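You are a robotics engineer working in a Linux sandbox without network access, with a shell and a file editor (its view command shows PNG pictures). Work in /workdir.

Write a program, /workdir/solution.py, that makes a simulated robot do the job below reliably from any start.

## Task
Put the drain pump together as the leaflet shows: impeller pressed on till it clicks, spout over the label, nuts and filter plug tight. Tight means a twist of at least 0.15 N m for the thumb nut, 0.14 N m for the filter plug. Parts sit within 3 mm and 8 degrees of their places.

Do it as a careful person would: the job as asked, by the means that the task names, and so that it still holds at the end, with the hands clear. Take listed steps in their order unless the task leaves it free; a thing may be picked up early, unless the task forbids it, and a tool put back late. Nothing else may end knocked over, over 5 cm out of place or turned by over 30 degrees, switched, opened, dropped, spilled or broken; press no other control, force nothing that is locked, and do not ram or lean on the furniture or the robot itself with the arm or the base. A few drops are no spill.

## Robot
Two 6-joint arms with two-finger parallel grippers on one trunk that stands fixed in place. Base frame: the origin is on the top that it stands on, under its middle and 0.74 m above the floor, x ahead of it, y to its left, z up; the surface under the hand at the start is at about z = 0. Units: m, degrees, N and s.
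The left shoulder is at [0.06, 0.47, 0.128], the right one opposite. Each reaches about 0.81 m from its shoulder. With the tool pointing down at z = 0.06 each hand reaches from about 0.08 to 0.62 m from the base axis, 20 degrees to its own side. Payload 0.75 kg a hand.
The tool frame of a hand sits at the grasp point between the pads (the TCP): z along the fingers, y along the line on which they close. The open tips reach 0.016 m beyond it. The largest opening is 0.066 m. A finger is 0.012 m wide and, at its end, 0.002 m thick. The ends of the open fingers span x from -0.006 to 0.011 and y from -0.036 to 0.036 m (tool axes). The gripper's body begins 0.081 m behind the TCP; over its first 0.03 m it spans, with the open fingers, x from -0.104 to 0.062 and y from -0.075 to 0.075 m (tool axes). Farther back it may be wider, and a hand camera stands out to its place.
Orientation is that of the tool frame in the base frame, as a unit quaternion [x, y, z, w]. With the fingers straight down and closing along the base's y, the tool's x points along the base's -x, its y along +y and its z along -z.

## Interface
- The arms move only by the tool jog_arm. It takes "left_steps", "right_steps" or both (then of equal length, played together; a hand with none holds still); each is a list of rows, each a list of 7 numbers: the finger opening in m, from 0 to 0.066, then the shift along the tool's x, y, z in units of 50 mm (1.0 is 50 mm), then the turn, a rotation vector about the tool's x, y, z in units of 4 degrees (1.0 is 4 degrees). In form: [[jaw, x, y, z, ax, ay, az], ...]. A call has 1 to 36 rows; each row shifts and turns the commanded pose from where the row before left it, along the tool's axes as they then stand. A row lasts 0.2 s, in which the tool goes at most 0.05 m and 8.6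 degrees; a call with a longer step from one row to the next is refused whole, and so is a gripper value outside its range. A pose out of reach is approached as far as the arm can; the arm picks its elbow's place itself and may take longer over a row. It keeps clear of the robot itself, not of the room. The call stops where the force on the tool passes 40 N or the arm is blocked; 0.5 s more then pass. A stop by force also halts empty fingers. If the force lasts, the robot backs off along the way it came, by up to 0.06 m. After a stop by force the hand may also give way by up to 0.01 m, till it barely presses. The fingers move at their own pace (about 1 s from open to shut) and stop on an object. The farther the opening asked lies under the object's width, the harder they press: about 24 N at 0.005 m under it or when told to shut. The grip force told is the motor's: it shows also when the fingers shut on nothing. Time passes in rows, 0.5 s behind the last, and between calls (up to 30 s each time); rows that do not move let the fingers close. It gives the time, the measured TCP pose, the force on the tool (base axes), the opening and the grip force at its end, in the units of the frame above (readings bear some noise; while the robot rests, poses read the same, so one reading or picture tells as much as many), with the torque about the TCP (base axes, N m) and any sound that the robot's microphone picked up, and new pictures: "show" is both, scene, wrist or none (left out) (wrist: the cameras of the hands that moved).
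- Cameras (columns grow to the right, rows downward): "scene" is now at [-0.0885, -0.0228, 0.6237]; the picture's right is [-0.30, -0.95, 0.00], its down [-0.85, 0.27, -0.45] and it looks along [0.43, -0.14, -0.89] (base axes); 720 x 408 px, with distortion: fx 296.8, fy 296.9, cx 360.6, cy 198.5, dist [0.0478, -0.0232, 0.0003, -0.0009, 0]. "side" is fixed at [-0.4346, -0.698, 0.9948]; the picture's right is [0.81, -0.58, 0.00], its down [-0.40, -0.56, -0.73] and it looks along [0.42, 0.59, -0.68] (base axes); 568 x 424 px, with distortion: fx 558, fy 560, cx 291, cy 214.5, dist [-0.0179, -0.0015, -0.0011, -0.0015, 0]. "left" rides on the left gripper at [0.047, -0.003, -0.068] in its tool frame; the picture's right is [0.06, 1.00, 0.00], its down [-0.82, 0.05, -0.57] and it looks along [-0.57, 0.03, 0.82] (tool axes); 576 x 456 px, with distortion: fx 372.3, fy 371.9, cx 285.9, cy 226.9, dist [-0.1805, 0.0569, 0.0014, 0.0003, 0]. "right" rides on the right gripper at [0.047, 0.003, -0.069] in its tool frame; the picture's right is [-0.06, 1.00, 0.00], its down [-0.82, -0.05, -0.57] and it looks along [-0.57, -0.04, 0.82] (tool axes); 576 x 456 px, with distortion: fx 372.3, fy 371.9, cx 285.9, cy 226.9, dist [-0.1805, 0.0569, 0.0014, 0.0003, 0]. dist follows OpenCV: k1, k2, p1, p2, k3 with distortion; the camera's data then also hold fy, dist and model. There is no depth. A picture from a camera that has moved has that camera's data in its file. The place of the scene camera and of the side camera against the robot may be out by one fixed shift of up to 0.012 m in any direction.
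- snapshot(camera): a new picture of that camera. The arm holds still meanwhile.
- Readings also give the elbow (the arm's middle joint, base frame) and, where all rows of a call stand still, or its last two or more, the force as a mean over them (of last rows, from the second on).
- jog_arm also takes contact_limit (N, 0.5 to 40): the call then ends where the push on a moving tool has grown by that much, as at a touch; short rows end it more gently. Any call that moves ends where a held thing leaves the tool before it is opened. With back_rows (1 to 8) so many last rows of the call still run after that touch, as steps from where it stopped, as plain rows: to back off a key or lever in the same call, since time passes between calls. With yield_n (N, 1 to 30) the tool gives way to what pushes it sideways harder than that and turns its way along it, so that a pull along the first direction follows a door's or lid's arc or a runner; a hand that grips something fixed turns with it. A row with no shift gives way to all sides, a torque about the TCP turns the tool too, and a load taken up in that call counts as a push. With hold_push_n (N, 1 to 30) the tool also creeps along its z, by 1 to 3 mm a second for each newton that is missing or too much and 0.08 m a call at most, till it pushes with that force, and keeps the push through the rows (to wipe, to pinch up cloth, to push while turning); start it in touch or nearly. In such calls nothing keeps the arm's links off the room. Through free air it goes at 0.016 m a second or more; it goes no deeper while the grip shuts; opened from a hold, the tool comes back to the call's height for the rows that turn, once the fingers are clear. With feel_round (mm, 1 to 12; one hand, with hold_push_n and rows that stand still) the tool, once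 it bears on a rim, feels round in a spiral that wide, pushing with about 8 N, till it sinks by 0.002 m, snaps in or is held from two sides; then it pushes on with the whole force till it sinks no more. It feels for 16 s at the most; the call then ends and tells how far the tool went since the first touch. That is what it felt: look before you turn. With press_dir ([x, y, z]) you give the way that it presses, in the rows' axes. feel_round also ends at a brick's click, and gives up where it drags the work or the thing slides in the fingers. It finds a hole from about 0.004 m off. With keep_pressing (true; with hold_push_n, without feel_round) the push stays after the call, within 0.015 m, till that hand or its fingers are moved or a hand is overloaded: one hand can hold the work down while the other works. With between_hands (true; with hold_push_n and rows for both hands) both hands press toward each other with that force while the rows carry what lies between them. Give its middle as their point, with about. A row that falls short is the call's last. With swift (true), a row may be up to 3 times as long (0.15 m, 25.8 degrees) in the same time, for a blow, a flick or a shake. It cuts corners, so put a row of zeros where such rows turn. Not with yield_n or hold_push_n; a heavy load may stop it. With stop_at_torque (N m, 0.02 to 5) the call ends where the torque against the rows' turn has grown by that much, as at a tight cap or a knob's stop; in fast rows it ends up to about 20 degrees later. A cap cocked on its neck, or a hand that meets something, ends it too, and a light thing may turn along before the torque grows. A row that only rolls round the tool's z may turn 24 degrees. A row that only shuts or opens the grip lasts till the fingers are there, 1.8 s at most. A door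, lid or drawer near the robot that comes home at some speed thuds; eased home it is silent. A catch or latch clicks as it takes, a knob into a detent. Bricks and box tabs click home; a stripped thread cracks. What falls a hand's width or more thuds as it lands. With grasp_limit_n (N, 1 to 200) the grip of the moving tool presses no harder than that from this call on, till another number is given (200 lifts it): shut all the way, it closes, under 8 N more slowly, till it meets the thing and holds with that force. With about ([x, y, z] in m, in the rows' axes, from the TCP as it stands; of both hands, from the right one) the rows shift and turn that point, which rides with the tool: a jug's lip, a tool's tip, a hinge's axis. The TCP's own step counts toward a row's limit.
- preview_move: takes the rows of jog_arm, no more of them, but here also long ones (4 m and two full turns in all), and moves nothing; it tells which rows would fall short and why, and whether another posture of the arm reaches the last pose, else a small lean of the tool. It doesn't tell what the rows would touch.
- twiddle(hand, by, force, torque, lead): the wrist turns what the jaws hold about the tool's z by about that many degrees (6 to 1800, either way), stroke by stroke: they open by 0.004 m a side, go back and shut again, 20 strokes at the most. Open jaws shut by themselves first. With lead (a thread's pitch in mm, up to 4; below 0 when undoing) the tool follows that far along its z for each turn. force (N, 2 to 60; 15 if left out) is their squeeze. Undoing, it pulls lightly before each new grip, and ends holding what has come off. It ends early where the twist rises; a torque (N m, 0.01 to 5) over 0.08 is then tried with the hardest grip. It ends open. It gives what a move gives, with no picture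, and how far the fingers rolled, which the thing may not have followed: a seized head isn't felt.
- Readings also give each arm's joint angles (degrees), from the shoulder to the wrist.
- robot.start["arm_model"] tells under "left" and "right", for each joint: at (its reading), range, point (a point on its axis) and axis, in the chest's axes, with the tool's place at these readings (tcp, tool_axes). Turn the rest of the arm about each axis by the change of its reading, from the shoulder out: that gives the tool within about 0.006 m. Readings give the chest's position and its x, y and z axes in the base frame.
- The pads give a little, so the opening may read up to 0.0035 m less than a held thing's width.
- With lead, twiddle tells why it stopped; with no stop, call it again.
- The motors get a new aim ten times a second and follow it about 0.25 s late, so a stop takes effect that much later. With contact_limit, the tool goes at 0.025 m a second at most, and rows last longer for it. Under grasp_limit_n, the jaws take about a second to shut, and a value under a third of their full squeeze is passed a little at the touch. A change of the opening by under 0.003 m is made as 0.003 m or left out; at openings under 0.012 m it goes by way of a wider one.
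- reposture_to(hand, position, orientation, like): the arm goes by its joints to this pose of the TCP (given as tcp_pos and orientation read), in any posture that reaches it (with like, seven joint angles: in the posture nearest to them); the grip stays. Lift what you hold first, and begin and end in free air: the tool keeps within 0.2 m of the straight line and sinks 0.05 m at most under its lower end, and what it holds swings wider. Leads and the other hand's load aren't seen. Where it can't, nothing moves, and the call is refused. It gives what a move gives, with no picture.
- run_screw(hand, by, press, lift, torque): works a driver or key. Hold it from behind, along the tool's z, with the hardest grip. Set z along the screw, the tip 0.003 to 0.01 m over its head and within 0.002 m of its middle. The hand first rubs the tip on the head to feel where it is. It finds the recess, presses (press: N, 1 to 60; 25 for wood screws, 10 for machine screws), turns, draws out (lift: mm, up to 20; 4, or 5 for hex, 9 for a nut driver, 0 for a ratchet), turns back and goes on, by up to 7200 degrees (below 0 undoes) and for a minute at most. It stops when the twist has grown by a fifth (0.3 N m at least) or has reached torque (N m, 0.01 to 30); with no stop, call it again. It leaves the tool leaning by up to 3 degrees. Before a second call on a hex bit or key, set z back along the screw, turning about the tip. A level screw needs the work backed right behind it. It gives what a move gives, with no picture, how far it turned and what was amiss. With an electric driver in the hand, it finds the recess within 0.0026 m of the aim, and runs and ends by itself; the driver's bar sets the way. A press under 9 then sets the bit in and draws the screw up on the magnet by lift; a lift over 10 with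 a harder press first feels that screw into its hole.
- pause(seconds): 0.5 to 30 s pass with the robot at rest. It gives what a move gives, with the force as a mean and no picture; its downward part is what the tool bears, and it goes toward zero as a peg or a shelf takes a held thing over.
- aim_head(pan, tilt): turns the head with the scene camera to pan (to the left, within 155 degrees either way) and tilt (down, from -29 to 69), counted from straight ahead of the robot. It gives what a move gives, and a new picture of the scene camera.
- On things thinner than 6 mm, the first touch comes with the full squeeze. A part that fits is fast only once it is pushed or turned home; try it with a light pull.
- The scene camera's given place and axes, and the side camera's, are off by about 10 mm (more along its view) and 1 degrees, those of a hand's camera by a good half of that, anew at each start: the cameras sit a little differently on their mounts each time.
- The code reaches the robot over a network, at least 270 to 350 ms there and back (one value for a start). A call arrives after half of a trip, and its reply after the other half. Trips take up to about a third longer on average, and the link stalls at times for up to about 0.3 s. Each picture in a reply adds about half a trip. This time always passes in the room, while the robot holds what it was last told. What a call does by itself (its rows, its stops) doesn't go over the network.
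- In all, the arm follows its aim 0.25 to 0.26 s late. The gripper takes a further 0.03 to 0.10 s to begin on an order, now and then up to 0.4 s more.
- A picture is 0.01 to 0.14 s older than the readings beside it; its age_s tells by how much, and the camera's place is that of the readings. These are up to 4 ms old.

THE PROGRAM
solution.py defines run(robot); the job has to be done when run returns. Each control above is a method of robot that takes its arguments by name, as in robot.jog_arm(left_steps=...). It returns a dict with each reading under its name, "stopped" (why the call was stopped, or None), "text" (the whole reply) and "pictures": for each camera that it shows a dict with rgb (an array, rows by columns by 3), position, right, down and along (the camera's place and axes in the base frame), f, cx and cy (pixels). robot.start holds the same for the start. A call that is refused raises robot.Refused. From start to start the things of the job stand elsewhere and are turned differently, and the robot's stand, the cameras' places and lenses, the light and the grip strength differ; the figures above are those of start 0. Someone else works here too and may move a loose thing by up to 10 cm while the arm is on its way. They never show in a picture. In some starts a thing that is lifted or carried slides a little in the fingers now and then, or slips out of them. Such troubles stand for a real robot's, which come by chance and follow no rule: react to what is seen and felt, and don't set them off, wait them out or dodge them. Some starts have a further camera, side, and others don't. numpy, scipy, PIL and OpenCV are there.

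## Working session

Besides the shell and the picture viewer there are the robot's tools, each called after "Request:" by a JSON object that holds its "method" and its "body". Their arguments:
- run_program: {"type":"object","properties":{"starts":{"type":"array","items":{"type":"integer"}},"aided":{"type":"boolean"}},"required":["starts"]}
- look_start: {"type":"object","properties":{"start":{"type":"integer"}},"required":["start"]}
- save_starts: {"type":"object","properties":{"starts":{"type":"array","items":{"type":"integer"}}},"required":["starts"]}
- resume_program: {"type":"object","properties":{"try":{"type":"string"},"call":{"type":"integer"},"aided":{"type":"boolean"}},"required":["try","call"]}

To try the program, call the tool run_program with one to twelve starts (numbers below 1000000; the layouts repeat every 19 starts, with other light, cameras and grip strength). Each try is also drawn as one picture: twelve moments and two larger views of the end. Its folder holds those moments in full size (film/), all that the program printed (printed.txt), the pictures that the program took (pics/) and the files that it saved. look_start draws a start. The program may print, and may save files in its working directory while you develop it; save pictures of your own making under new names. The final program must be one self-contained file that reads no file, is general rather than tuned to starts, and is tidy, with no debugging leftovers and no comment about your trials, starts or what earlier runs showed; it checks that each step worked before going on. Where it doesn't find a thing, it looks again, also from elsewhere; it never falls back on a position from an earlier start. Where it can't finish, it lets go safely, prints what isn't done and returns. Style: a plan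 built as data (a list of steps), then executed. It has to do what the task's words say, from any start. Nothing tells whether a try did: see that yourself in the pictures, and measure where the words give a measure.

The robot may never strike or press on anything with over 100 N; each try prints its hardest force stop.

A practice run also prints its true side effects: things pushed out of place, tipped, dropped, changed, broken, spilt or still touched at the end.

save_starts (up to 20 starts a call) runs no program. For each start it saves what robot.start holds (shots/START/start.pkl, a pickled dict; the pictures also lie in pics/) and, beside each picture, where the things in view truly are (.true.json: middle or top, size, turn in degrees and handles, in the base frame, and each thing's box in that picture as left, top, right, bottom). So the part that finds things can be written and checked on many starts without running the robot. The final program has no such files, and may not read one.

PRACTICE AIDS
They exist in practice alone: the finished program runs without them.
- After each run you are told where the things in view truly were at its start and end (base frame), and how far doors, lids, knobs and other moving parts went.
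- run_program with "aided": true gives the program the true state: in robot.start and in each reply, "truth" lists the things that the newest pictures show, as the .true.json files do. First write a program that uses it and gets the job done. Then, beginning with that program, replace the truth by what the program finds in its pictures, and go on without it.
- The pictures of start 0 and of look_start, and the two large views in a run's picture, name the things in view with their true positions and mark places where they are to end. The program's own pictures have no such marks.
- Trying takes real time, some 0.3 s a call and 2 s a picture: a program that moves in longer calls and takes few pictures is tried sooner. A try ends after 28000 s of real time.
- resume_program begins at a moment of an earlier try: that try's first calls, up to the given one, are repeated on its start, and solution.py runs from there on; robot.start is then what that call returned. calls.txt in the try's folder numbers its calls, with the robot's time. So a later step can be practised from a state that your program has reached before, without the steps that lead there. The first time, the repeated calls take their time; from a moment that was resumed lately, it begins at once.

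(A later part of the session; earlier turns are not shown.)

```bash
cd /workdir && cat build.py && cat src/80_job.py
```

```text
"""build.py [dev [extra.py ...]] -> solution.py"""
import glob,sys,re
dev=len(sys.argv)>1
text=''.join(open(f).read() for f in sorted(glob.glob('/workdir/src/*.py')))
if dev:
    text+='\n'+open('/workdir/dev/hooks.py').read()+''.join(open(f).read() for f in sys.argv[2:])+'\nrun=recorded(run)\n'
else:
    text=''.join(l for l in text.splitlines(True) if not l.rstrip().endswith('# dev'))
compile(text,'solution.py','exec')
open('/workdir/solution.py','w').write(text);print(len(text.splitlines()),'lines')


# ---------------------------------------------------------------- the job

@dataclass
class Grip:
    """How a part is taken."""
    height: float             # of the fingertips over its foot
    width: float
    force: float = 200.0
    gap: float = 16.0         # how much wider the fingers open
    yaw: float = 0.0          # of the hand against the part, where the part is not round
    aside: float = 0.0        # of the fingertips from its axis, along the line on which they close

    def opening(self):
        return min(self.width + self.gap, WIDEST)

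    def tool(self, yaw, pitch=0.0, deeper=0.0):
        """The tool's pose in the part's frame. It pitches about the point that the fingers pinch."""
        pinch = frame((0, self.aside, self.height + TIP - PINCH[2, 3]), rotation((0, pitch, 0)))
        return upright((0, 0, 0), yaw) @ pinch @ DOWN @ frame((0, 0, deeper)) @ inverse(PINCH)


@dataclass
class Stance:
    """A pose in which the hand may take a part or lay it down."""
    tool: np.ndarray
    opening: float
    cost: float
    grip: Grip = None


@dataclass
class Press:
    """How the fingertips push a part home."""
    opening: float
    home: float               # the height of its foot there
    click: bool = False


@dataclass
class Hook:
    """How a close-fitting disc or ring gets past the spigot's rim: tilted, its low edge first, then sideways."""
    tilt: float
    start: float              # its offset toward the low side as it goes down
    end: float                # and when that edge is drawn against the spigot
    up: float                 # how high over the flange it is drawn
    nudge: tuple              # opening, height and distance from the axis of fingertips that touch it where it has caught


@dataclass
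class Thread:
    """How a part is screwed down, stroke by stroke."""
    height: float             # of the fingertips over its foot
    sweep: float              # of one stroke
    pitch: float
    turns: float              # from the thread's start to where it bears
    off: float                # of its axis from the wrist's, along the tool's x
    notch: float              # by which it is tightened between two readings of the twist
    lean: float = 0.0         # of the hand, away from the housing
    sink: float = 0.0         # of the hand's aim in a stroke, to keep the pump down on the table
    squeeze: float = 200.0    # while it is tightened; the fingers slip before the thread could strip


@dataclass
class Fitting:
    """A part and its place in the motor's frame. Its foot meets the pump at the height `rim`,
    is let go at `drop` and then lies at `seat`."""
    name: str
    shape: Shape
    board: str                # on which it lies at first
    side: str                 # of the hand that puts it on
    grip: Grip
    rim: float
    drop: float
    seat: float
    at: tuple = (0.0, 0.0)
    guide: str = None         # the part whose axis it goes onto
    yaw: float = 0.0          # of the hand against the motor
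    lean: float = 0.0         # of the part toward the side on which it is held
    hook: Hook = None
    press: Press = None
    thread: Thread = None
    rescue: Grip = None       # by which it is stood up, where that differs from its grip
    play: float = 2.5         # by which the camera may see it above its seat
    likeness: float = 0.38    # with which its shape must fit a picture of its place

    def foot(self, turns):
        """The height of its foot, once it has been screwed down by so many turns."""
        return self.seat - (self.thread.pitch * min(turns, self.thread.turns) if self.thread else 0)


# A reading of the twist counts toward the proof that a part is tight from FIRM on, and wholly at FULL.
# Both lie above the 0.15 N m that are asked for, since the readings bear noise and friction.
FIRM, FULL, PROOF = 0.2, 0.28, 6


class Job:
    def __init__(self, robot, fittings):
        self.link, self.belief = Link(robot), Belief()
        self.hands = {side: Hand(self.link, self.belief, side) for side in ("left", "right")}
        self.bench = Bench(self.link, self.belief)
        self.motor, self.parts, self.fittings = self.bench.motor, self.bench.parts, fittings
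        self.parts.update({fitting.name: Thing(self.belief, fitting.name, fitting.shape) for fitting in fittings})
        self.hand = None      # the one at work
        self.troubles, self.random = 0, np.random.default_rng(1)

    def whim(self, size):
        """A random change, which keeps a step that is tried again from going the same way."""
        return self.random.uniform(-size, size) * min(self.troubles / 3, 1)

    # ------------------------------------------------------------ getting about

    def loose(self):
        """The parts of this hand's board that are not yet on the pump."""
        parts = [self.parts[fitting.name] for fitting in self.fittings if fitting.board == self.hand.side]
        return [part for part in parts if not part.carrier and part is not self.hand.load]

    def least_height(self, pose, low=False):
        """The height at which the hand clears everything in this pose. A load is carried low."""
        points = carry(pose, self.hand.hull())
        low = (low or self.hand.load) and all(thing.known for thing in (self.motor, *self.loose()))
        return pose[2, 3] + ((self.bench.ceiling(points) if low else self.bench.headroom()) - points[:, 2]).max()

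    def lifted(self, pose, low=False):
        return shifted(pose, max(self.least_height(pose, low) - pose[2, 3], 0) * UP)

    def way_to(self, goal):
        """Poses that lead to the goal over whatever lies between, with ramps where the height changes."""
        start = self.hand.pose()
        if np.linalg.norm((goal - start)[:2, 3]) < 15 and np.abs((goal - start)[:3, :3]).max() < 0.2:
            return line(start, goal, 12)
        way = [start, *line(start, goal, 16 if self.hand.load else 24)]
        places, least = np.array([pose[:3, 3] for pose in way]), np.array([self.least_height(pose) for pose in way])
        least[[0, -1]] = np.maximum(least, places[:, 2])[[0, -1]]
        heights = (least - np.linalg.norm(places[:, None, :2] - places[:, :2], axis=2)).max(1)
        way = [shifted(pose, (height - pose[2, 3]) * UP) for pose, height in zip(way, heights)]
        return way + line(way[-1], goal, 12)

    def within_reach(self, goal, *further):
        """Whether the hand gets to a goal, and from there straight on, without meeting the leaflet."""
        way, back = self.way_to(goal) + list(further), inverse(self.bench.boards["left"].pose())
        hulls = [carry(back @ pose, self.hand.hull()) for pose in way]
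        inside = [EASEL.holds(points[points[:, 2] > 45], 0).sum() for points in hulls]
        return max(inside) <= 2 * inside[0] and not inside[-1] and self.hand.reaches(*way)

    def easiest(self, stances):
        """The stance within reach that costs least and leaves the hand the most room; None if there is none."""
        ranked = sorted(stances, key=lambda stance: stance.cost + self.bench.crowding(stance.tool, stance.opening) + self.whim(4))
        best = next((stance for stance in ranked[:200] if self.within_reach(stance.tool @ frame((0, 0, -70)), stance.tool)), None)
        best and note("stance", [s is best for s in ranked].index(True), "of", len(ranked), "cost", best.cost, "crowding", self.bench.crowding(best.tool, best.opening), "at", best.tool[:3, 3], "z", best.tool[:3, 2], "x", best.tool[:3, 0])  # dev
        return best

    def travel(self, goal):
        self.hand.move(*self.way_to(goal))

    def face(self, point, distance, yaw, lean=0.0, low=False):
        """A picture of a point from this side, or None where the arm does not reach."""
        yaw = self.hand.inward * yaw + self.whim(35)
        vantage = self.lifted(self.hand.vantage(point, distance, yaw * DEG, lean * DEG), low)
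        if not self.within_reach(vantage):
            return None
        with suppress(FellShort):
            self.travel(vantage)
        return self.hand.picture()

    def clear_out(self):
        self.hand.climb(self.lifted(self.hand.pose())[2, 3])

    def park(self):
        hand = self.hand
        rest = shifted(DOWN, (230, -340 * hand.inward, 220))
        self.clear_out()
        hand.move(rest, learn=False)
        hand.reposture(hand.joints)
        self.hand = None

    def survey(self):
        start = self.link.robot.start["pictures"]
        for side, self.hand in self.hands.items():
            self.hand.find_fingers(Picture(start[side]))
            self.park()
        if self.bench.survey(Picture(start["scene"])):
            return
        for pan, tilt in ((0, 62), (12, 55), (-12, 55), (0, 45)):
            if self.bench.survey(Picture(self.link.call("aim_head", pan=pan, tilt=tilt)["pictures"]["scene"])):
                return
        raise Trouble("the motor and the boards are not in sight")

    def use(self, side):
        """Brings a hand in. Its looks at the motor from three sides tell where both of them truly are."""
        if self.hand is self.hands[side] and self.motor.known:
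            return self.hand
        if self.hand:
            self.park()
        hand = self.hand = self.hands[side]
        place, self.motor.known = self.motor.place(), False
        looks = 0
        for yaw, lean, distance in ((60, 15, 220), (90, 0, 190), (20, 25, 190), (20, 0, 190), (60, 0, 290), (0, 0, 290)):
            picture = self.face(place + FLANGE * UP, distance, yaw, lean)
            if picture is None:
                continue
            hand.find_fingers(picture)
            if self.bench.track(hand, picture, self.motor) or self.bench.search(hand, picture, self.motor, place, 130):
                place, self.motor.known, looks = self.motor.place(), True, looks + 1
            if looks == 3:
                break
        if not looks:
            raise Trouble("the motor is not in sight")
        return hand

    def look_at_pump(self):
        picture = self.hand.picture()
        if not self.bench.track(self.hand, picture, self.motor):
            self.motor.known = False
            raise Trouble("the motor is not where it was")
        if self.hand.load:
            self.bench.observe_load(self.hand, picture)
        return picture

    # ------------------------------------------------------------ taking a part

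    def views(self, part):
        """Places at which to look for a part, each with the side to look from. A board that holds
        something not yet seen comes first."""
        board = self.bench.boards[self.hand.side].place()
        home = board if part.latest() is None else part.latest()[:3, 3]
        grid = [np.array([x, self.hand.inward * y, 0.0]) for x in range(110, 480, 120) for y in range(-360, 130, 120)]
        views = [(board, 0)] * (part.last is None or any(other.latest() is None for other in self.loose()))
        views += [(home, 60), (home, -20)]
        views += [(place, 40) for place in sorted(grid, key=lambda place: np.linalg.norm(place - home))]
        return [(np.array([*place[:2], self.bench.ground(place)]), yaw) for place, yaw in views]

    def take_stock(self, picture, centre, sought):
        """Learns from a wide picture where the motor, the board and its other parts are."""
        hand, bench, board = self.hand, self.bench, self.bench.boards[self.hand.side]
        near = [anchor for anchor in (board, self.motor) if np.linalg.norm((anchor.place() - centre)[:2]) < 140]
        others = [part for part in self.loose() if part is not sought]
        for anchor in near:
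            bench.track(hand, picture, anchor)
        for part in others:
            if part.known and bench.in_view(hand, picture, part) and not bench.track(hand, picture, part):
                part.lose()
        for part in others:
            if board in near and not part.known:
                bench.search(hand, picture, part, centre, 140)

    def find(self, part):
        """Looks where the part should be and, if it is not there, all over the table. Tells whether it is found."""
        hand, bench, leads = self.hand, self.bench, []
        hand.jaw = WIDEST
        for centre, yaw in self.views(part):
            picture = self.face(centre, 270, yaw, 15)
            if picture is None:
                continue
            self.take_stock(picture, centre, part)
            if part.known:
                if not bench.in_view(hand, picture, part):
                    continue
                if bench.track(hand, picture, part):
                    return True
                part.lose()
            if bench.search(hand, picture, part, centre, 140) and (not part.upset or self.examine(part, part.pose())):
                return True
            for promise, guess in bench.glimpses(picture, part, centre) if part.upset else ():
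                if promise < 0.7:
                    leads.append((promise, guess))
                elif self.examine(part, guess):
                    return True
        return any(self.examine(part, guess) for _, guess in sorted(leads, key=lambda lead: -lead[0])[:3])

    def examine(self, part, guess):
        """Looks closely from three sides whether a part lies near a guessed pose."""
        place, pictures = carry(guess, part.shape.middle()), []
        part.put(guess, 5, 5, 10)
        try:
            for yaw in (0, 120, 60, -60, 180):
                if len(pictures) < 3:
                    pictures += filter(None, [self.face(place, 120 + 2 * part.shape.radius, yaw, low=True)])
        finally:
            part.known = False
        return len(pictures) > 1 and self.bench.identify(pictures, part, guess)

    def proper_stances(self, fitting):
        """The ways to take a standing part as it is to be put on."""
        part, grip = self.parts[fitting.name], fitting.grip
        own, best = yaw_of(part.pose()), yaw_of(self.bench.boards[self.hand.side].pose())
        if part.shape is IMPELLER:
            yaws = best + wrap(own + grip.yaw - best, 90 * DEG) + np.radians([0, 90, -90])
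        elif part.shape is HOUSING:
            yaws, best = own + np.radians(np.arange(-60, 181, 20)), own
        else:
            yaws = best + np.radians(np.arange(-105, 106, 15))
        return [Stance(part.pose() @ grip.tool(yaw - own), grip.opening(), abs(wrap(yaw - best)), grip)
                for yaw in yaws if part.stands()]

    def rescue_stances(self, fitting):
        """The ways to take a part as it lies. The less the hand is pitched against it, the better it stands it up."""
< truncated lines 309-447 >
...self.report(fitting, "hover")  # dev

    def enter(self, fitting):
        """Lowers the load past the rim; where it bears on the rim, it tries again a little aside."""
        hand, depth = self.hand, min(5, fitting.rim - fitting.drop + 1)
        for attempt in range(8):
            miss = (attempt > 1) * 0.8 * np.array([np.cos(2.4 * attempt), np.sin(2.4 * attempt)])
            hand.approach(self.over(fitting, fitting.rim + 2, miss))
            hand.move(self.over(fitting, fitting.rim - depth, miss), stride=1.5, learn=False)
            self.look_at_pump()
            self.report(fitting, "enter")  # dev
            if hand.foot() < fitting.rim - depth / 2:
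                return
        raise Trouble(f"the {fitting.name} does not go on")

    def lower(self, fitting):
        hand, push = self.hand, 0
        while hand.foot() > fitting.drop + 1.5 and push < 7:
            before = hand.foot()
            hand.move(self.over(fitting, max(before - (3 if push else 16), fitting.drop - 0.5)), stride=1.5, learn=False, push=push)
            push += 2 * (hand.foot() > before - 1.5)
            self.report(fitting, f"lower {push}")  # dev
        if hand.foot() > fitting.drop + 3:
            raise Trouble(f"the {fitting.name} is stuck on its way down")

    def hook_in(self, fitting):
        hand, hook = self.hand, fitting.hook
        low_side = upright((0, 0, 0), yaw_of(self.motor.pose()) + fitting.yaw)[:2, 0]
        floor = fitting.seat + fitting.shape.radius * np.sin(hook.tilt)

        def tilted(up, offset):
            return self.over(fitting, floor + up, offset * low_side, hook.tilt)

        hand.move(tilted(6, hook.start), stride=3, learn=False)
        self.look_at_pump()
        hand.approach(tilted(hook.up, hook.start), 0.7, tries=3)
        self.report(fitting, "hook")  # dev
        for up in (hook.up, -0.5):
            hand.move(tilted(up, hook.end), stride=0.7, learn=False)
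            self.report(fitting, "hook")  # dev

    def nudge(self, fitting, lean):
        """Slides a part that has caught on the spigot's rim off it; `lean` is the turn by which it is tilted."""
        hand, (opening, height, distance) = self.hand, fitting.hook.nudge
        way = np.sign(fitting.hook.end) * unit(np.cross(lean, UP))
        yaw = hand.inward * 30 * DEG + wrap(np.arctan2(way[1], way[0]) - hand.inward * 30 * DEG, 180 * DEG)

        def behind(gap):
            return shifted(Grip(height, opening).tool(yaw), self.motor.place() - (distance + gap) * way)

        hand.jaw = opening
        self.travel(shifted(behind(4), 15 * UP))
        self.look_at_pump()
        hand.approach(behind(4), 1.0)
        hand.move(behind(-5), stride=1, learn=False)
        note("nudged", hand.reading("contact_force"), (hand.pose() - behind(0))[:3, 3] @ way)  # dev
        hand.move(behind(3), stride=2, learn=False)
        self.clear_out()

    def sits(self, fitting):
        """Sees whether a part that has left the fingers lies at its place."""
        hand, part = self.use(fitting.side), self.parts[fitting.name]
        foot, last = fitting.foot(part.turns), part.latest()
        place = carry(self.motor.pose(), (*fitting.at, foot + part.shape.height / 2))
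        yaw = 0.0 if part.shape is HOUSING else yaw_of(inverse(self.motor.pose()) @ last)
        for turn in (0, 35, 0, 35) if fitting.hook else (0, 35):
            hand.jaw, facing = WIDEST, yaw_of(self.motor.pose()) + hand.inward * turn * DEG
            self.travel(self.lifted(hand.vantage(place, 130, facing)))
            picture = self.look_at_pump()
            part.put(upright((*fitting.at, foot), yaw), 1.0, 2.5, 8 if part.shape.period else 0.1, carrier=self.motor)
            off = self.bench.askew(hand, picture, part, fitting.likeness)
            note("placed", part.name, off if off is None else off / [1, 1, 1, DEG, DEG, DEG], truth(self, part.name))  # dev
            caught = off is not None and fitting.hook and off[2] + part.shape.radius * np.hypot(*off[3:5]) > 3
            if off is not None and not caught and np.hypot(*off[:2]) < 3.2 and off[2] < fitting.play:
                self.bench.observe(hand, picture, part)
                if not fitting.press:
                    part.set_height(foot)
                return True
            part.lose(last)
            if caught:
                self.nudge(fitting, self.motor.axes @ part.axes @ off[3:])
        return False

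    def fit(self, fitting):
        """Puts a part on the pump, unless it is there."""
        part, place = self.parts[fitting.name], carry(self.motor.pose(), (*fitting.at, 0))
        part.brought |= part.last is not None and np.linalg.norm(part.last[:2, 3] - place[:2]) < 25
        if part.carrier or part.brought and not part.known and self.sits(fitting):
            return
        self.pick(fitting)
        self.hover(fitting)
        if fitting.drop < fitting.rim:
            self.enter(fitting)
            self.lower(fitting)
        if fitting.hook:
            self.hook_in(fitting)
        else:
            self.hand.relax()
        self.open_and_leave(fitting.grip.width + (5 if fitting.grip.aside else 8))
        if not self.sits(fitting):
            raise Trouble(f"the {fitting.name} is not at its place")

    def press(self, fitting):
        """Puts a part on and pushes it home with the fingertips, harder and harder."""
        self.fit(fitting)
        hand, part, press = self.use(fitting.side), self.parts[fitting.name], fitting.press
        home, heard = press.home + part.shape.height, len(self.link.sounds)

        def tips_at(height):
            axis = self.parts[fitting.guide].place()[:2]
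            return upright((*axis, height), yaw_of(self.motor.pose())) @ DOWN @ frame((-PAD, 0, -TIP))

        def clicked():
            return any("snap" in sound or "click" in sound for sound in self.link.sounds[heard:])

        top = part.place()[2] + part.shape.height
        hand.jaw = press.opening
        self.travel(tips_at(top + 15))
        self.look_at_pump()
        hand.approach(tips_at(top + 4), 0.7)
        push, stalls = 0, 0
        while push < 34 and not clicked() and (press.click or stalls < 3):
            before = hand.tips()
            hand.move(tips_at(before - (1.5 if push else 3)), stride=1.5, learn=False, push=push)
            if hand.tips() > before - 0.6:
                push, stalls = push + 2.5, stalls + (hand.tips() < home + 1.5)
            note("press", push, hand.tips(), hand.reading("contact_force"), truth(self, part.name))  # dev
            if hand.tips() < home - 4:
                part.lose()
                raise Trouble(f"the {part.name} is not under the fingers")
        depth = hand.tips()
        self.open_and_leave(press.opening)
        if depth > home + 2 or press.click and not clicked():
            raise Trouble(f"the {part.name} has not gone home")
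        part.set_height(press.home)

    # ------------------------------------------------------------ screwing it down

    def stroke_start(self, fitting, up=0.0):
        thread = fitting.thread
        place = carry(self.motor.pose(), (*fitting.at, fitting.foot(self.parts[fitting.name].turns) + thread.height + up))
        return (upright(place, yaw_of(self.motor.pose()) + fitting.yaw) @ frame(axes=rotation((0, -thread.lean, 0)))
                @ DOWN @ upright((0, 0, 0), -thread.sweep / 2) @ frame((-thread.off, 0, -TIP)))

    def straddle(self, fitting):
        """Sets the open fingers round a part, for the start of a stroke."""
        hand = self.hand
        hand.jaw = fitting.grip.width + 8
        if np.linalg.norm((hand.pose() - self.stroke_start(fitting))[:3, 3]) > 8:
            self.travel(self.lifted(self.stroke_start(fitting)))
            self.look_at_pump()
            hand.move(self.stroke_start(fitting, fitting.shape.height - fitting.thread.height + 5), stride=6)
        self.look_at_pump()
        hand.approach(self.stroke_start(fitting), 0.8)
        hand.relax()

    def stroke(self, fitting, notch, force):
        """One stroke, notch by notch. A firm twist is read twice, and at a full one the hand turns no farther."""
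        hand, part, thread = self.hand, self.parts[fitting.name], fitting.thread
        wide, turned, roll = hand.jaw, 0.0, notch
        twists = []  # dev
        while turned + roll < 1.001 * thread.sweep and (part.proof < PROOF or not turned):
            sink = [] if turned or not thread.sink else [(0, thread.sink, 0)]
            hand.twirl((0, 0, 0), *sink, (0, 0, roll), (0, 0, 0), grasp_limit_n=force)
            turned, twist, width = turned + roll, hand.twist(), hand.opening()
            twists.append(twist)  # dev
            part.proof += np.interp(twist, (FIRM, FULL), (0, 1))
            roll = 0.0 if twist > (FIRM if roll else FULL) else notch
        torque = hand.reading("wrist_torque")  # dev
        hand.twirl((wide, -thread.sink, 0), (wide, 0, 0), (wide, 0, -turned))
        hand.drag = max(hand.drag - 0.1 * (hand.twist() + 2 * hand.drag), 0)
        note("stroke", np.array(twists), torque, width, part.turns, truth(self, part.name), truth(self, "housing")[-7:], truth(self, "motor")[-17:], "drag", hand.drag)  # dev
        if abs(width - fitting.grip.width) > 4:
            if not self.sits(fitting):
                raise Trouble(f"the {part.name} is gone")
            raise Trouble(f"the fingers have not closed on the {part.name}")
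        part.turns += 0.94 * turned / (360 * DEG)
        part.set_height(fitting.foot(part.turns))

    def screw(self, fitting, notch, force, until):
        """Makes one stroke after the other, and sets the hand anew now and then or where it has crept."""
        hand = self.use(fitting.side)
        while not until():
            self.straddle(fitting)
            for _ in range(14):
                self.stroke(fitting, notch, force)
                if until() or np.linalg.norm((hand.pose() - self.stroke_start(fitting))[:3, 3]) > 3.5:
                    break

    def run_down(self, fitting):
        """Puts a part on and screws it down lightly, till shortly before it bears."""
        part, thread = self.parts[fitting.name], fitting.thread
        self.fit(fitting)
        self.screw(fitting, thread.sweep, 8, until=lambda: part.turns > thread.turns - 0.55)
        self.clear_out()
        if not self.sits(fitting):
            raise Trouble(f"the {part.name} has not gone down its thread")

    def tighten(self, fitting):
        """Screws on with a hard grip, till the twist proves the part tight."""
        part, thread = self.parts[fitting.name], fitting.thread
        if not part.carrier:
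            self.run_down(fitting)
        part.proof, end = 0.0, part.turns + thread.turns / 2
        self.screw(fitting, thread.notch, thread.squeeze, until=lambda: part.proof >= PROOF or part.turns > end)
        if part.proof < PROOF:
            raise Trouble(f"the {part.name} does not get tight")

    # ------------------------------------------------------------ after trouble

    def recover(self):
        """Takes the hand clear; a load is laid on the board, to be taken anew."""
        hand = self.hand
        if hand and hand.load:
            self.clear_out()
            self.set_down(self.board_stances())
        elif hand:
            hand.relax()
            self.open_and_leave(hand.opening() + 8 if hand.jaw == 0 else hand.jaw)

    def retire(self):
        if self.hand:
            self.recover()
            self.hand.jaw = WIDEST
            self.park()


NUT_THREAD = Thread(7.5, 36 * DEG, 1.0, 5.9, 1.5, 6 * DEG, lean=6 * DEG)
PLUG_THREAD = Thread(30, 100 * DEG, 3.0, 2.15, 0.5, 4 * DEG, sink=4.0, squeeze=22)
FITTINGS = ROTOR_IN, PLATE_ON, SEAL_ON, IMPELLER_ON, GASKET_ON, HOUSING_ON, RIGHT_NUT, LEFT_NUT, PLUG_IN = [
    Fitting("rotor", ROTOR, "left", "left", Grip(37, 8), FLANGE, 26, 26, rescue=Grip(14, 19.7), play=10, likeness=0.5),
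    Fitting("bearing plate", PLATE, "left", "left", Grip(6.5, 21), 86, 65, 56, guide="rotor",
            hook=Hook(5 * DEG, -0.5, 4.0, 2.4, (10, 67, 15.9)), rescue=Grip(-1, 43), likeness=0.52),
    Fitting("seal", SEAL, "left", "left", Grip(2.5, 19, force=5), 86, 81.5, 80.5, guide="rotor",
            press=Press(11, 69), play=5, likeness=0.47),
    Fitting("impeller", IMPELLER, "left", "left", Grip(6.5, 17, gap=12, yaw=45 * DEG), 86, 79.5, 79, guide="rotor",
            press=Press(5, 78, click=True), play=5),
    Fitting("gasket", GASKET, "left", "left", Grip(1.8, 7.4, force=20, aside=30.8), 63, 63, 55.6, yaw=-90 * DEG, lean=3 * DEG,
            hook=Hook(8 * DEG, 2.0, -5.0, 1.8, (30, 57.5, 37.8))),
    Fitting("housing", HOUSING, "right", "right", Grip(49, 40.2, gap=18), STUD_TOP, 63.4, 63.4, rescue=Grip(54, 40.2)),
    Fitting("right nut", NUT, "right", "right", Grip(4, 24), STUD_TOP, 75, 75, (0, -STUD_SPAN), yaw=90 * DEG,
            thread=NUT_THREAD, rescue=Grip(7, 24)),
    Fitting("left nut", NUT, "right", "left", Grip(4, 24), STUD_TOP, 75, 75, (0, STUD_SPAN), yaw=-90 * DEG,
            thread=NUT_THREAD, rescue=Grip(7, 24)),
    Fitting("filter plug", PLUG, "right", "right", Grip(30, 43), 129.4, 108, 108, yaw=45 * DEG, thread=PLUG_THREAD),
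]

# Both nuts are run down before either is tightened: one alone would tip the housing over the gasket.
PLAN = [
    ("find the motor and the boards", Job.survey),
    ("put the rotor in", Job.fit, ROTOR_IN),
    ("put the bearing plate on", Job.fit, PLATE_ON),
    ("push the seal on", Job.press, SEAL_ON),
    ("press the impeller on till it clicks", Job.press, IMPELLER_ON),
    ("lay the gasket on", Job.fit, GASKET_ON),
    ("put the housing on, its spout over the label", Job.fit, HOUSING_ON),
    ("run the right nut down", Job.run_down, RIGHT_NUT),
    ("run the left nut down", Job.run_down, LEFT_NUT),
    ("tighten the left nut", Job.tighten, LEFT_NUT),
    ("tighten the right nut", Job.tighten, RIGHT_NUT),
    ("go over the left nut again", Job.tighten, LEFT_NUT),
    ("screw the filter plug in", Job.run_down, PLUG_IN),
    ("tighten the filter plug", Job.tighten, PLUG_IN),
]
TRIES = 8


def attempt(job, title, action, *arguments):
    """Carries out a step, and tries it again after trouble. Tells whether it is done."""
    for job.troubles in range(TRIES):
        try:
            if job.troubles:
                job.recover()
            action(job, *arguments)
            return True
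        except (Trouble, ValueError, cv2.error) as trouble:
            print(f"{title}: {trouble}")
            note("TROUBLE", title, trouble)  # dev
    return False


def run(robot):
    job = Job(robot, FITTINGS)
    for index, step_of_plan in enumerate(PLAN):
        checkpoint(job, index)  # dev
        if not attempt(job, *step_of_plan):
            print("Not done:", "; ".join(title for title, *_ in PLAN[index:]))
            break
    else:
        print("The pump is put together.")
    attempt(job, "take the hand clear", Job.retire)
```

```bash
cd /workdir && python3 build.py dev && sed -n 295,440p src/80_job.py
```

```text
2190 lines
                for yaw in yaws if part.stands()]

    def rescue_stances(self, fitting):
        """The ways to take a part as it lies. The less the hand is pitched against it, the better it stands it up."""
        pose, grip, stances = self.parts[fitting.name].pose(), fitting.rescue or copy(fitting.grip), []
        level = np.arctan2(pose[2, 1], pose[2, 0])
        for yaw, pitch, deeper in product(range(0, 360, 20), range(-180, 180, 9), (3, 0, -2, -4)):
            tool = pose @ grip.tool(level + yaw * DEG, pitch * DEG, deeper)
            if -tool[2, 2] > np.cos(48 * DEG):
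                cost = 12 + abs(pitch) / 7 + 8 * abs(tool[2, 1]) - 2 * tool[2, 0] - deeper / 2
                stances.append(Stance(tool, grip.opening(), cost, grip))
        return stances

    def get_at(self, fitting):
        """Brings in a hand that reaches a part, and gives its stance there."""
        part = self.parts[fitting.name]
        y = (self.bench.boards[fitting.board].pose() if part.latest() is None else part.latest())[1, 3]
        for side in sorted(self.hands, key=lambda side: (self.hands[side].inward * y > 60, side != fitting.side)):
            self.use(side)
            stance = self.find(part) and self.easiest(self.proper_stances(fitting) + self.rescue_stances(fitting))
            if stance:
                return stance
            part.upset = True
        raise Trouble(f"the {part.name} is out of {'reach' if part.known else 'sight'}")

    def grasp(self, part, stance):
        hand, grip, tool = self.hand, stance.grip, inverse(part.pose()) @ stance.tool
        anchor = min((self.motor, self.bench.boards[hand.side]), key=lambda thing: np.linalg.norm(thing.place() - part.place()))
        clear = TIP - carry(inverse(tool), skin(*part.shape.solids))[:, 2].min()
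        note("pick", part.name, part.place(), "tilt", tilt_of(part.pose()) / DEG, truth(self, part.name))  # dev

        def before(gap):
            return part.pose() @ tool @ frame((0, 0, -gap))

        def look():
            picture, place = hand.picture(), part.place()
            anchor.doubt(0.3, 0.2)
            self.bench.observe(hand, picture, anchor)
            if not self.bench.track(hand, picture, part):
                part.lose()
            if not part.known or np.linalg.norm((part.place() - place)[:2]) > 8:
                raise Trouble(f"the {part.name} is not where it was")

        hand.jaw = stance.opening
        self.travel(before(clear + 45))
        look()
        hand.move(before(clear + 8), stride=12)
        look()
        part.upset = True
        hand.approach(before(3), 1.0)
        look()
        hand.approach(before(0), 0.8)
        hand.shut(grip.force)
        hold = inverse(hand.pose()) @ part.pose()
        note("grip", hand.opening(), hand.reading("gripper_force"), hold[:3, 3])  # dev
        if abs(hand.opening() - grip.width) > 4.5:
            part.lose()
            raise Trouble(f"the fingers have not closed on the {part.name}")
        hold[1, 3] -= carry(hold, grip.height * UP)[1] + grip.aside
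        hand.take(part, hold)
        self.bench.observe_load(hand, hand.picture())
        hand.rise(32, stride=5)
        self.bench.observe_load(hand, hand.picture())

    def laying(self, spot, yaw, lean=0.0, cost=0.0):
        """The stance in which the load touches the ground at a spot."""
        hand, shape = self.hand, self.hand.load.shape
        tool = upright((0, 0, 0), yaw * DEG) @ frame(axes=rotation((0, lean * DEG, 0))) @ DOWN
        load = tool @ hand.held()
        shift = (*(spot - carry(load, shape.middle()))[:2], self.bench.ground(spot) - carry(load, skin(*shape.solids))[:, 2].min())
        return Stance(shifted(tool, shift), round(hand.opening()) + 10, cost + tilt_of(load) / (8 * DEG) + abs(yaw) / 120)

    def board_stances(self):
        """The ways to lay the load on the hand's board. The more upright it then stands, the better."""
        spot = self.bench.free_spot(self.hand.side)
        return [self.laying(spot, yaw, lean) for yaw, lean in product(range(-180, 180, 30), range(-56, 57, 4))]

    def relay_stances(self):
        """The ways to lay the load before or behind the motor, so that the other hand can take it in the same pose."""
        spots = [np.array([self.motor.place()[0] + way * x, y, 0]) for way, x, y in product((1, -1), (100, 110, 120), range(-40, 41, 10))]
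        return [self.laying(spot, yaw, cost=abs(spot[0] - 200) / 40 + abs(spot[1]) / 20) for spot in spots
                if spot[0] > 75 and all(np.linalg.norm((spot - hand.points[0])[:2]) < 548 for hand in self.hands.values())
                for yaw in range(-90, 91, 30)]

    def set_down(self, stances):
        hand, part, stance = self.hand, self.hand.load, self.easiest(stances)
        if not stance:
            raise Trouble(f"there is no room to lay the {part.name} down")
        floor = carry(stance.tool @ hand.held(), skin(*part.shape.solids))[:, 2].min()
        self.travel(shifted(stance.tool, 14 * UP))
        self.bench.observe_load(hand, hand.picture())
        hand.rise(floor - hand.lowest() - 0.5, stride=1.5)
        hand.relax()
        self.open_and_leave(stance.opening)
        note("set down", part.name, part.last[:3, 3], "tilt", tilt_of(part.last) / DEG)  # dev
        if tilt_of(part.last) < 20 * DEG:
            part.put(upright((*part.last[:2, 3], floor), yaw_of(part.last)), 2, 1, 4 if part.shape.period else 0.1)

    def pick(self, fitting):
        """Gets a part into the hand that puts it on. One that has fallen over is stood up first. One that only the
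        other hand reaches is handed on by way of the table."""
        for _ in range(6):
            stance = self.get_at(fitting)
            self.grasp(self.parts[fitting.name], stance)
            if stance.grip is not fitting.grip:
                self.set_down(self.board_stances())
            elif self.hand.side != fitting.side:
                self.set_down(self.relay_stances())
            else:
                return
        raise Trouble(f"the {fitting.name} does not stand up")

    def open_and_leave(self, opening):
        hand = self.hand
        if hand.load:
            hand.let_go()
        hand.grip(min(opening, WIDEST))
        self.clear_out()

    # ------------------------------------------------------------ putting it on

    def over(self, fitting, foot, miss=(0, 0), tilt=0.0):
        """The tool's pose that holds the load over its place, with its foot at this height."""
        motor, back = self.motor.pose(), inverse(self.hand.held())
        axis = self.parts[fitting.guide].place() if fitting.guide else carry(motor, (*fitting.at, 0))
        place = (*(axis[:2] + miss), foot)
        if fitting.shape is HOUSING:
            return upright(place, yaw_of(motor)) @ back
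        return (upright(place, yaw_of(motor) + fitting.yaw) @ frame(axes=rotation((-fitting.lean, tilt, 0)))
                @ upright((0, 0, 0), yaw_of(DOWN) - yaw_of(back)) @ back)

    def report(self, fitting, tag):  # dev
        hand = self.hand  # dev
        held = hand.pose() @ hand.held()  # dev
        note(tag, "load", held[:3, 3] - self.motor.place(), "tilt", held[:2, 2] / DEG, "F", hand.reading("contact_force"), "w", hand.opening(), truth(self, fitting.name))  # dev

    def hover(self, fitting):
        self.travel(self.lifted(self.over(fitting, fitting.rim)))
        self.look_at_pump()
        for up, tolerance in ((12, 3.0), (3, 1.0)):
            self.hand.approach(self.over(fitting, fitting.rim + up), tolerance)
            self.look_at_pump()
            self.report(fitting, "hover")  # dev

    def enter(self, fitting):
        """Lowers the load past the rim; where it bears on the rim, it tries again a little aside."""
```

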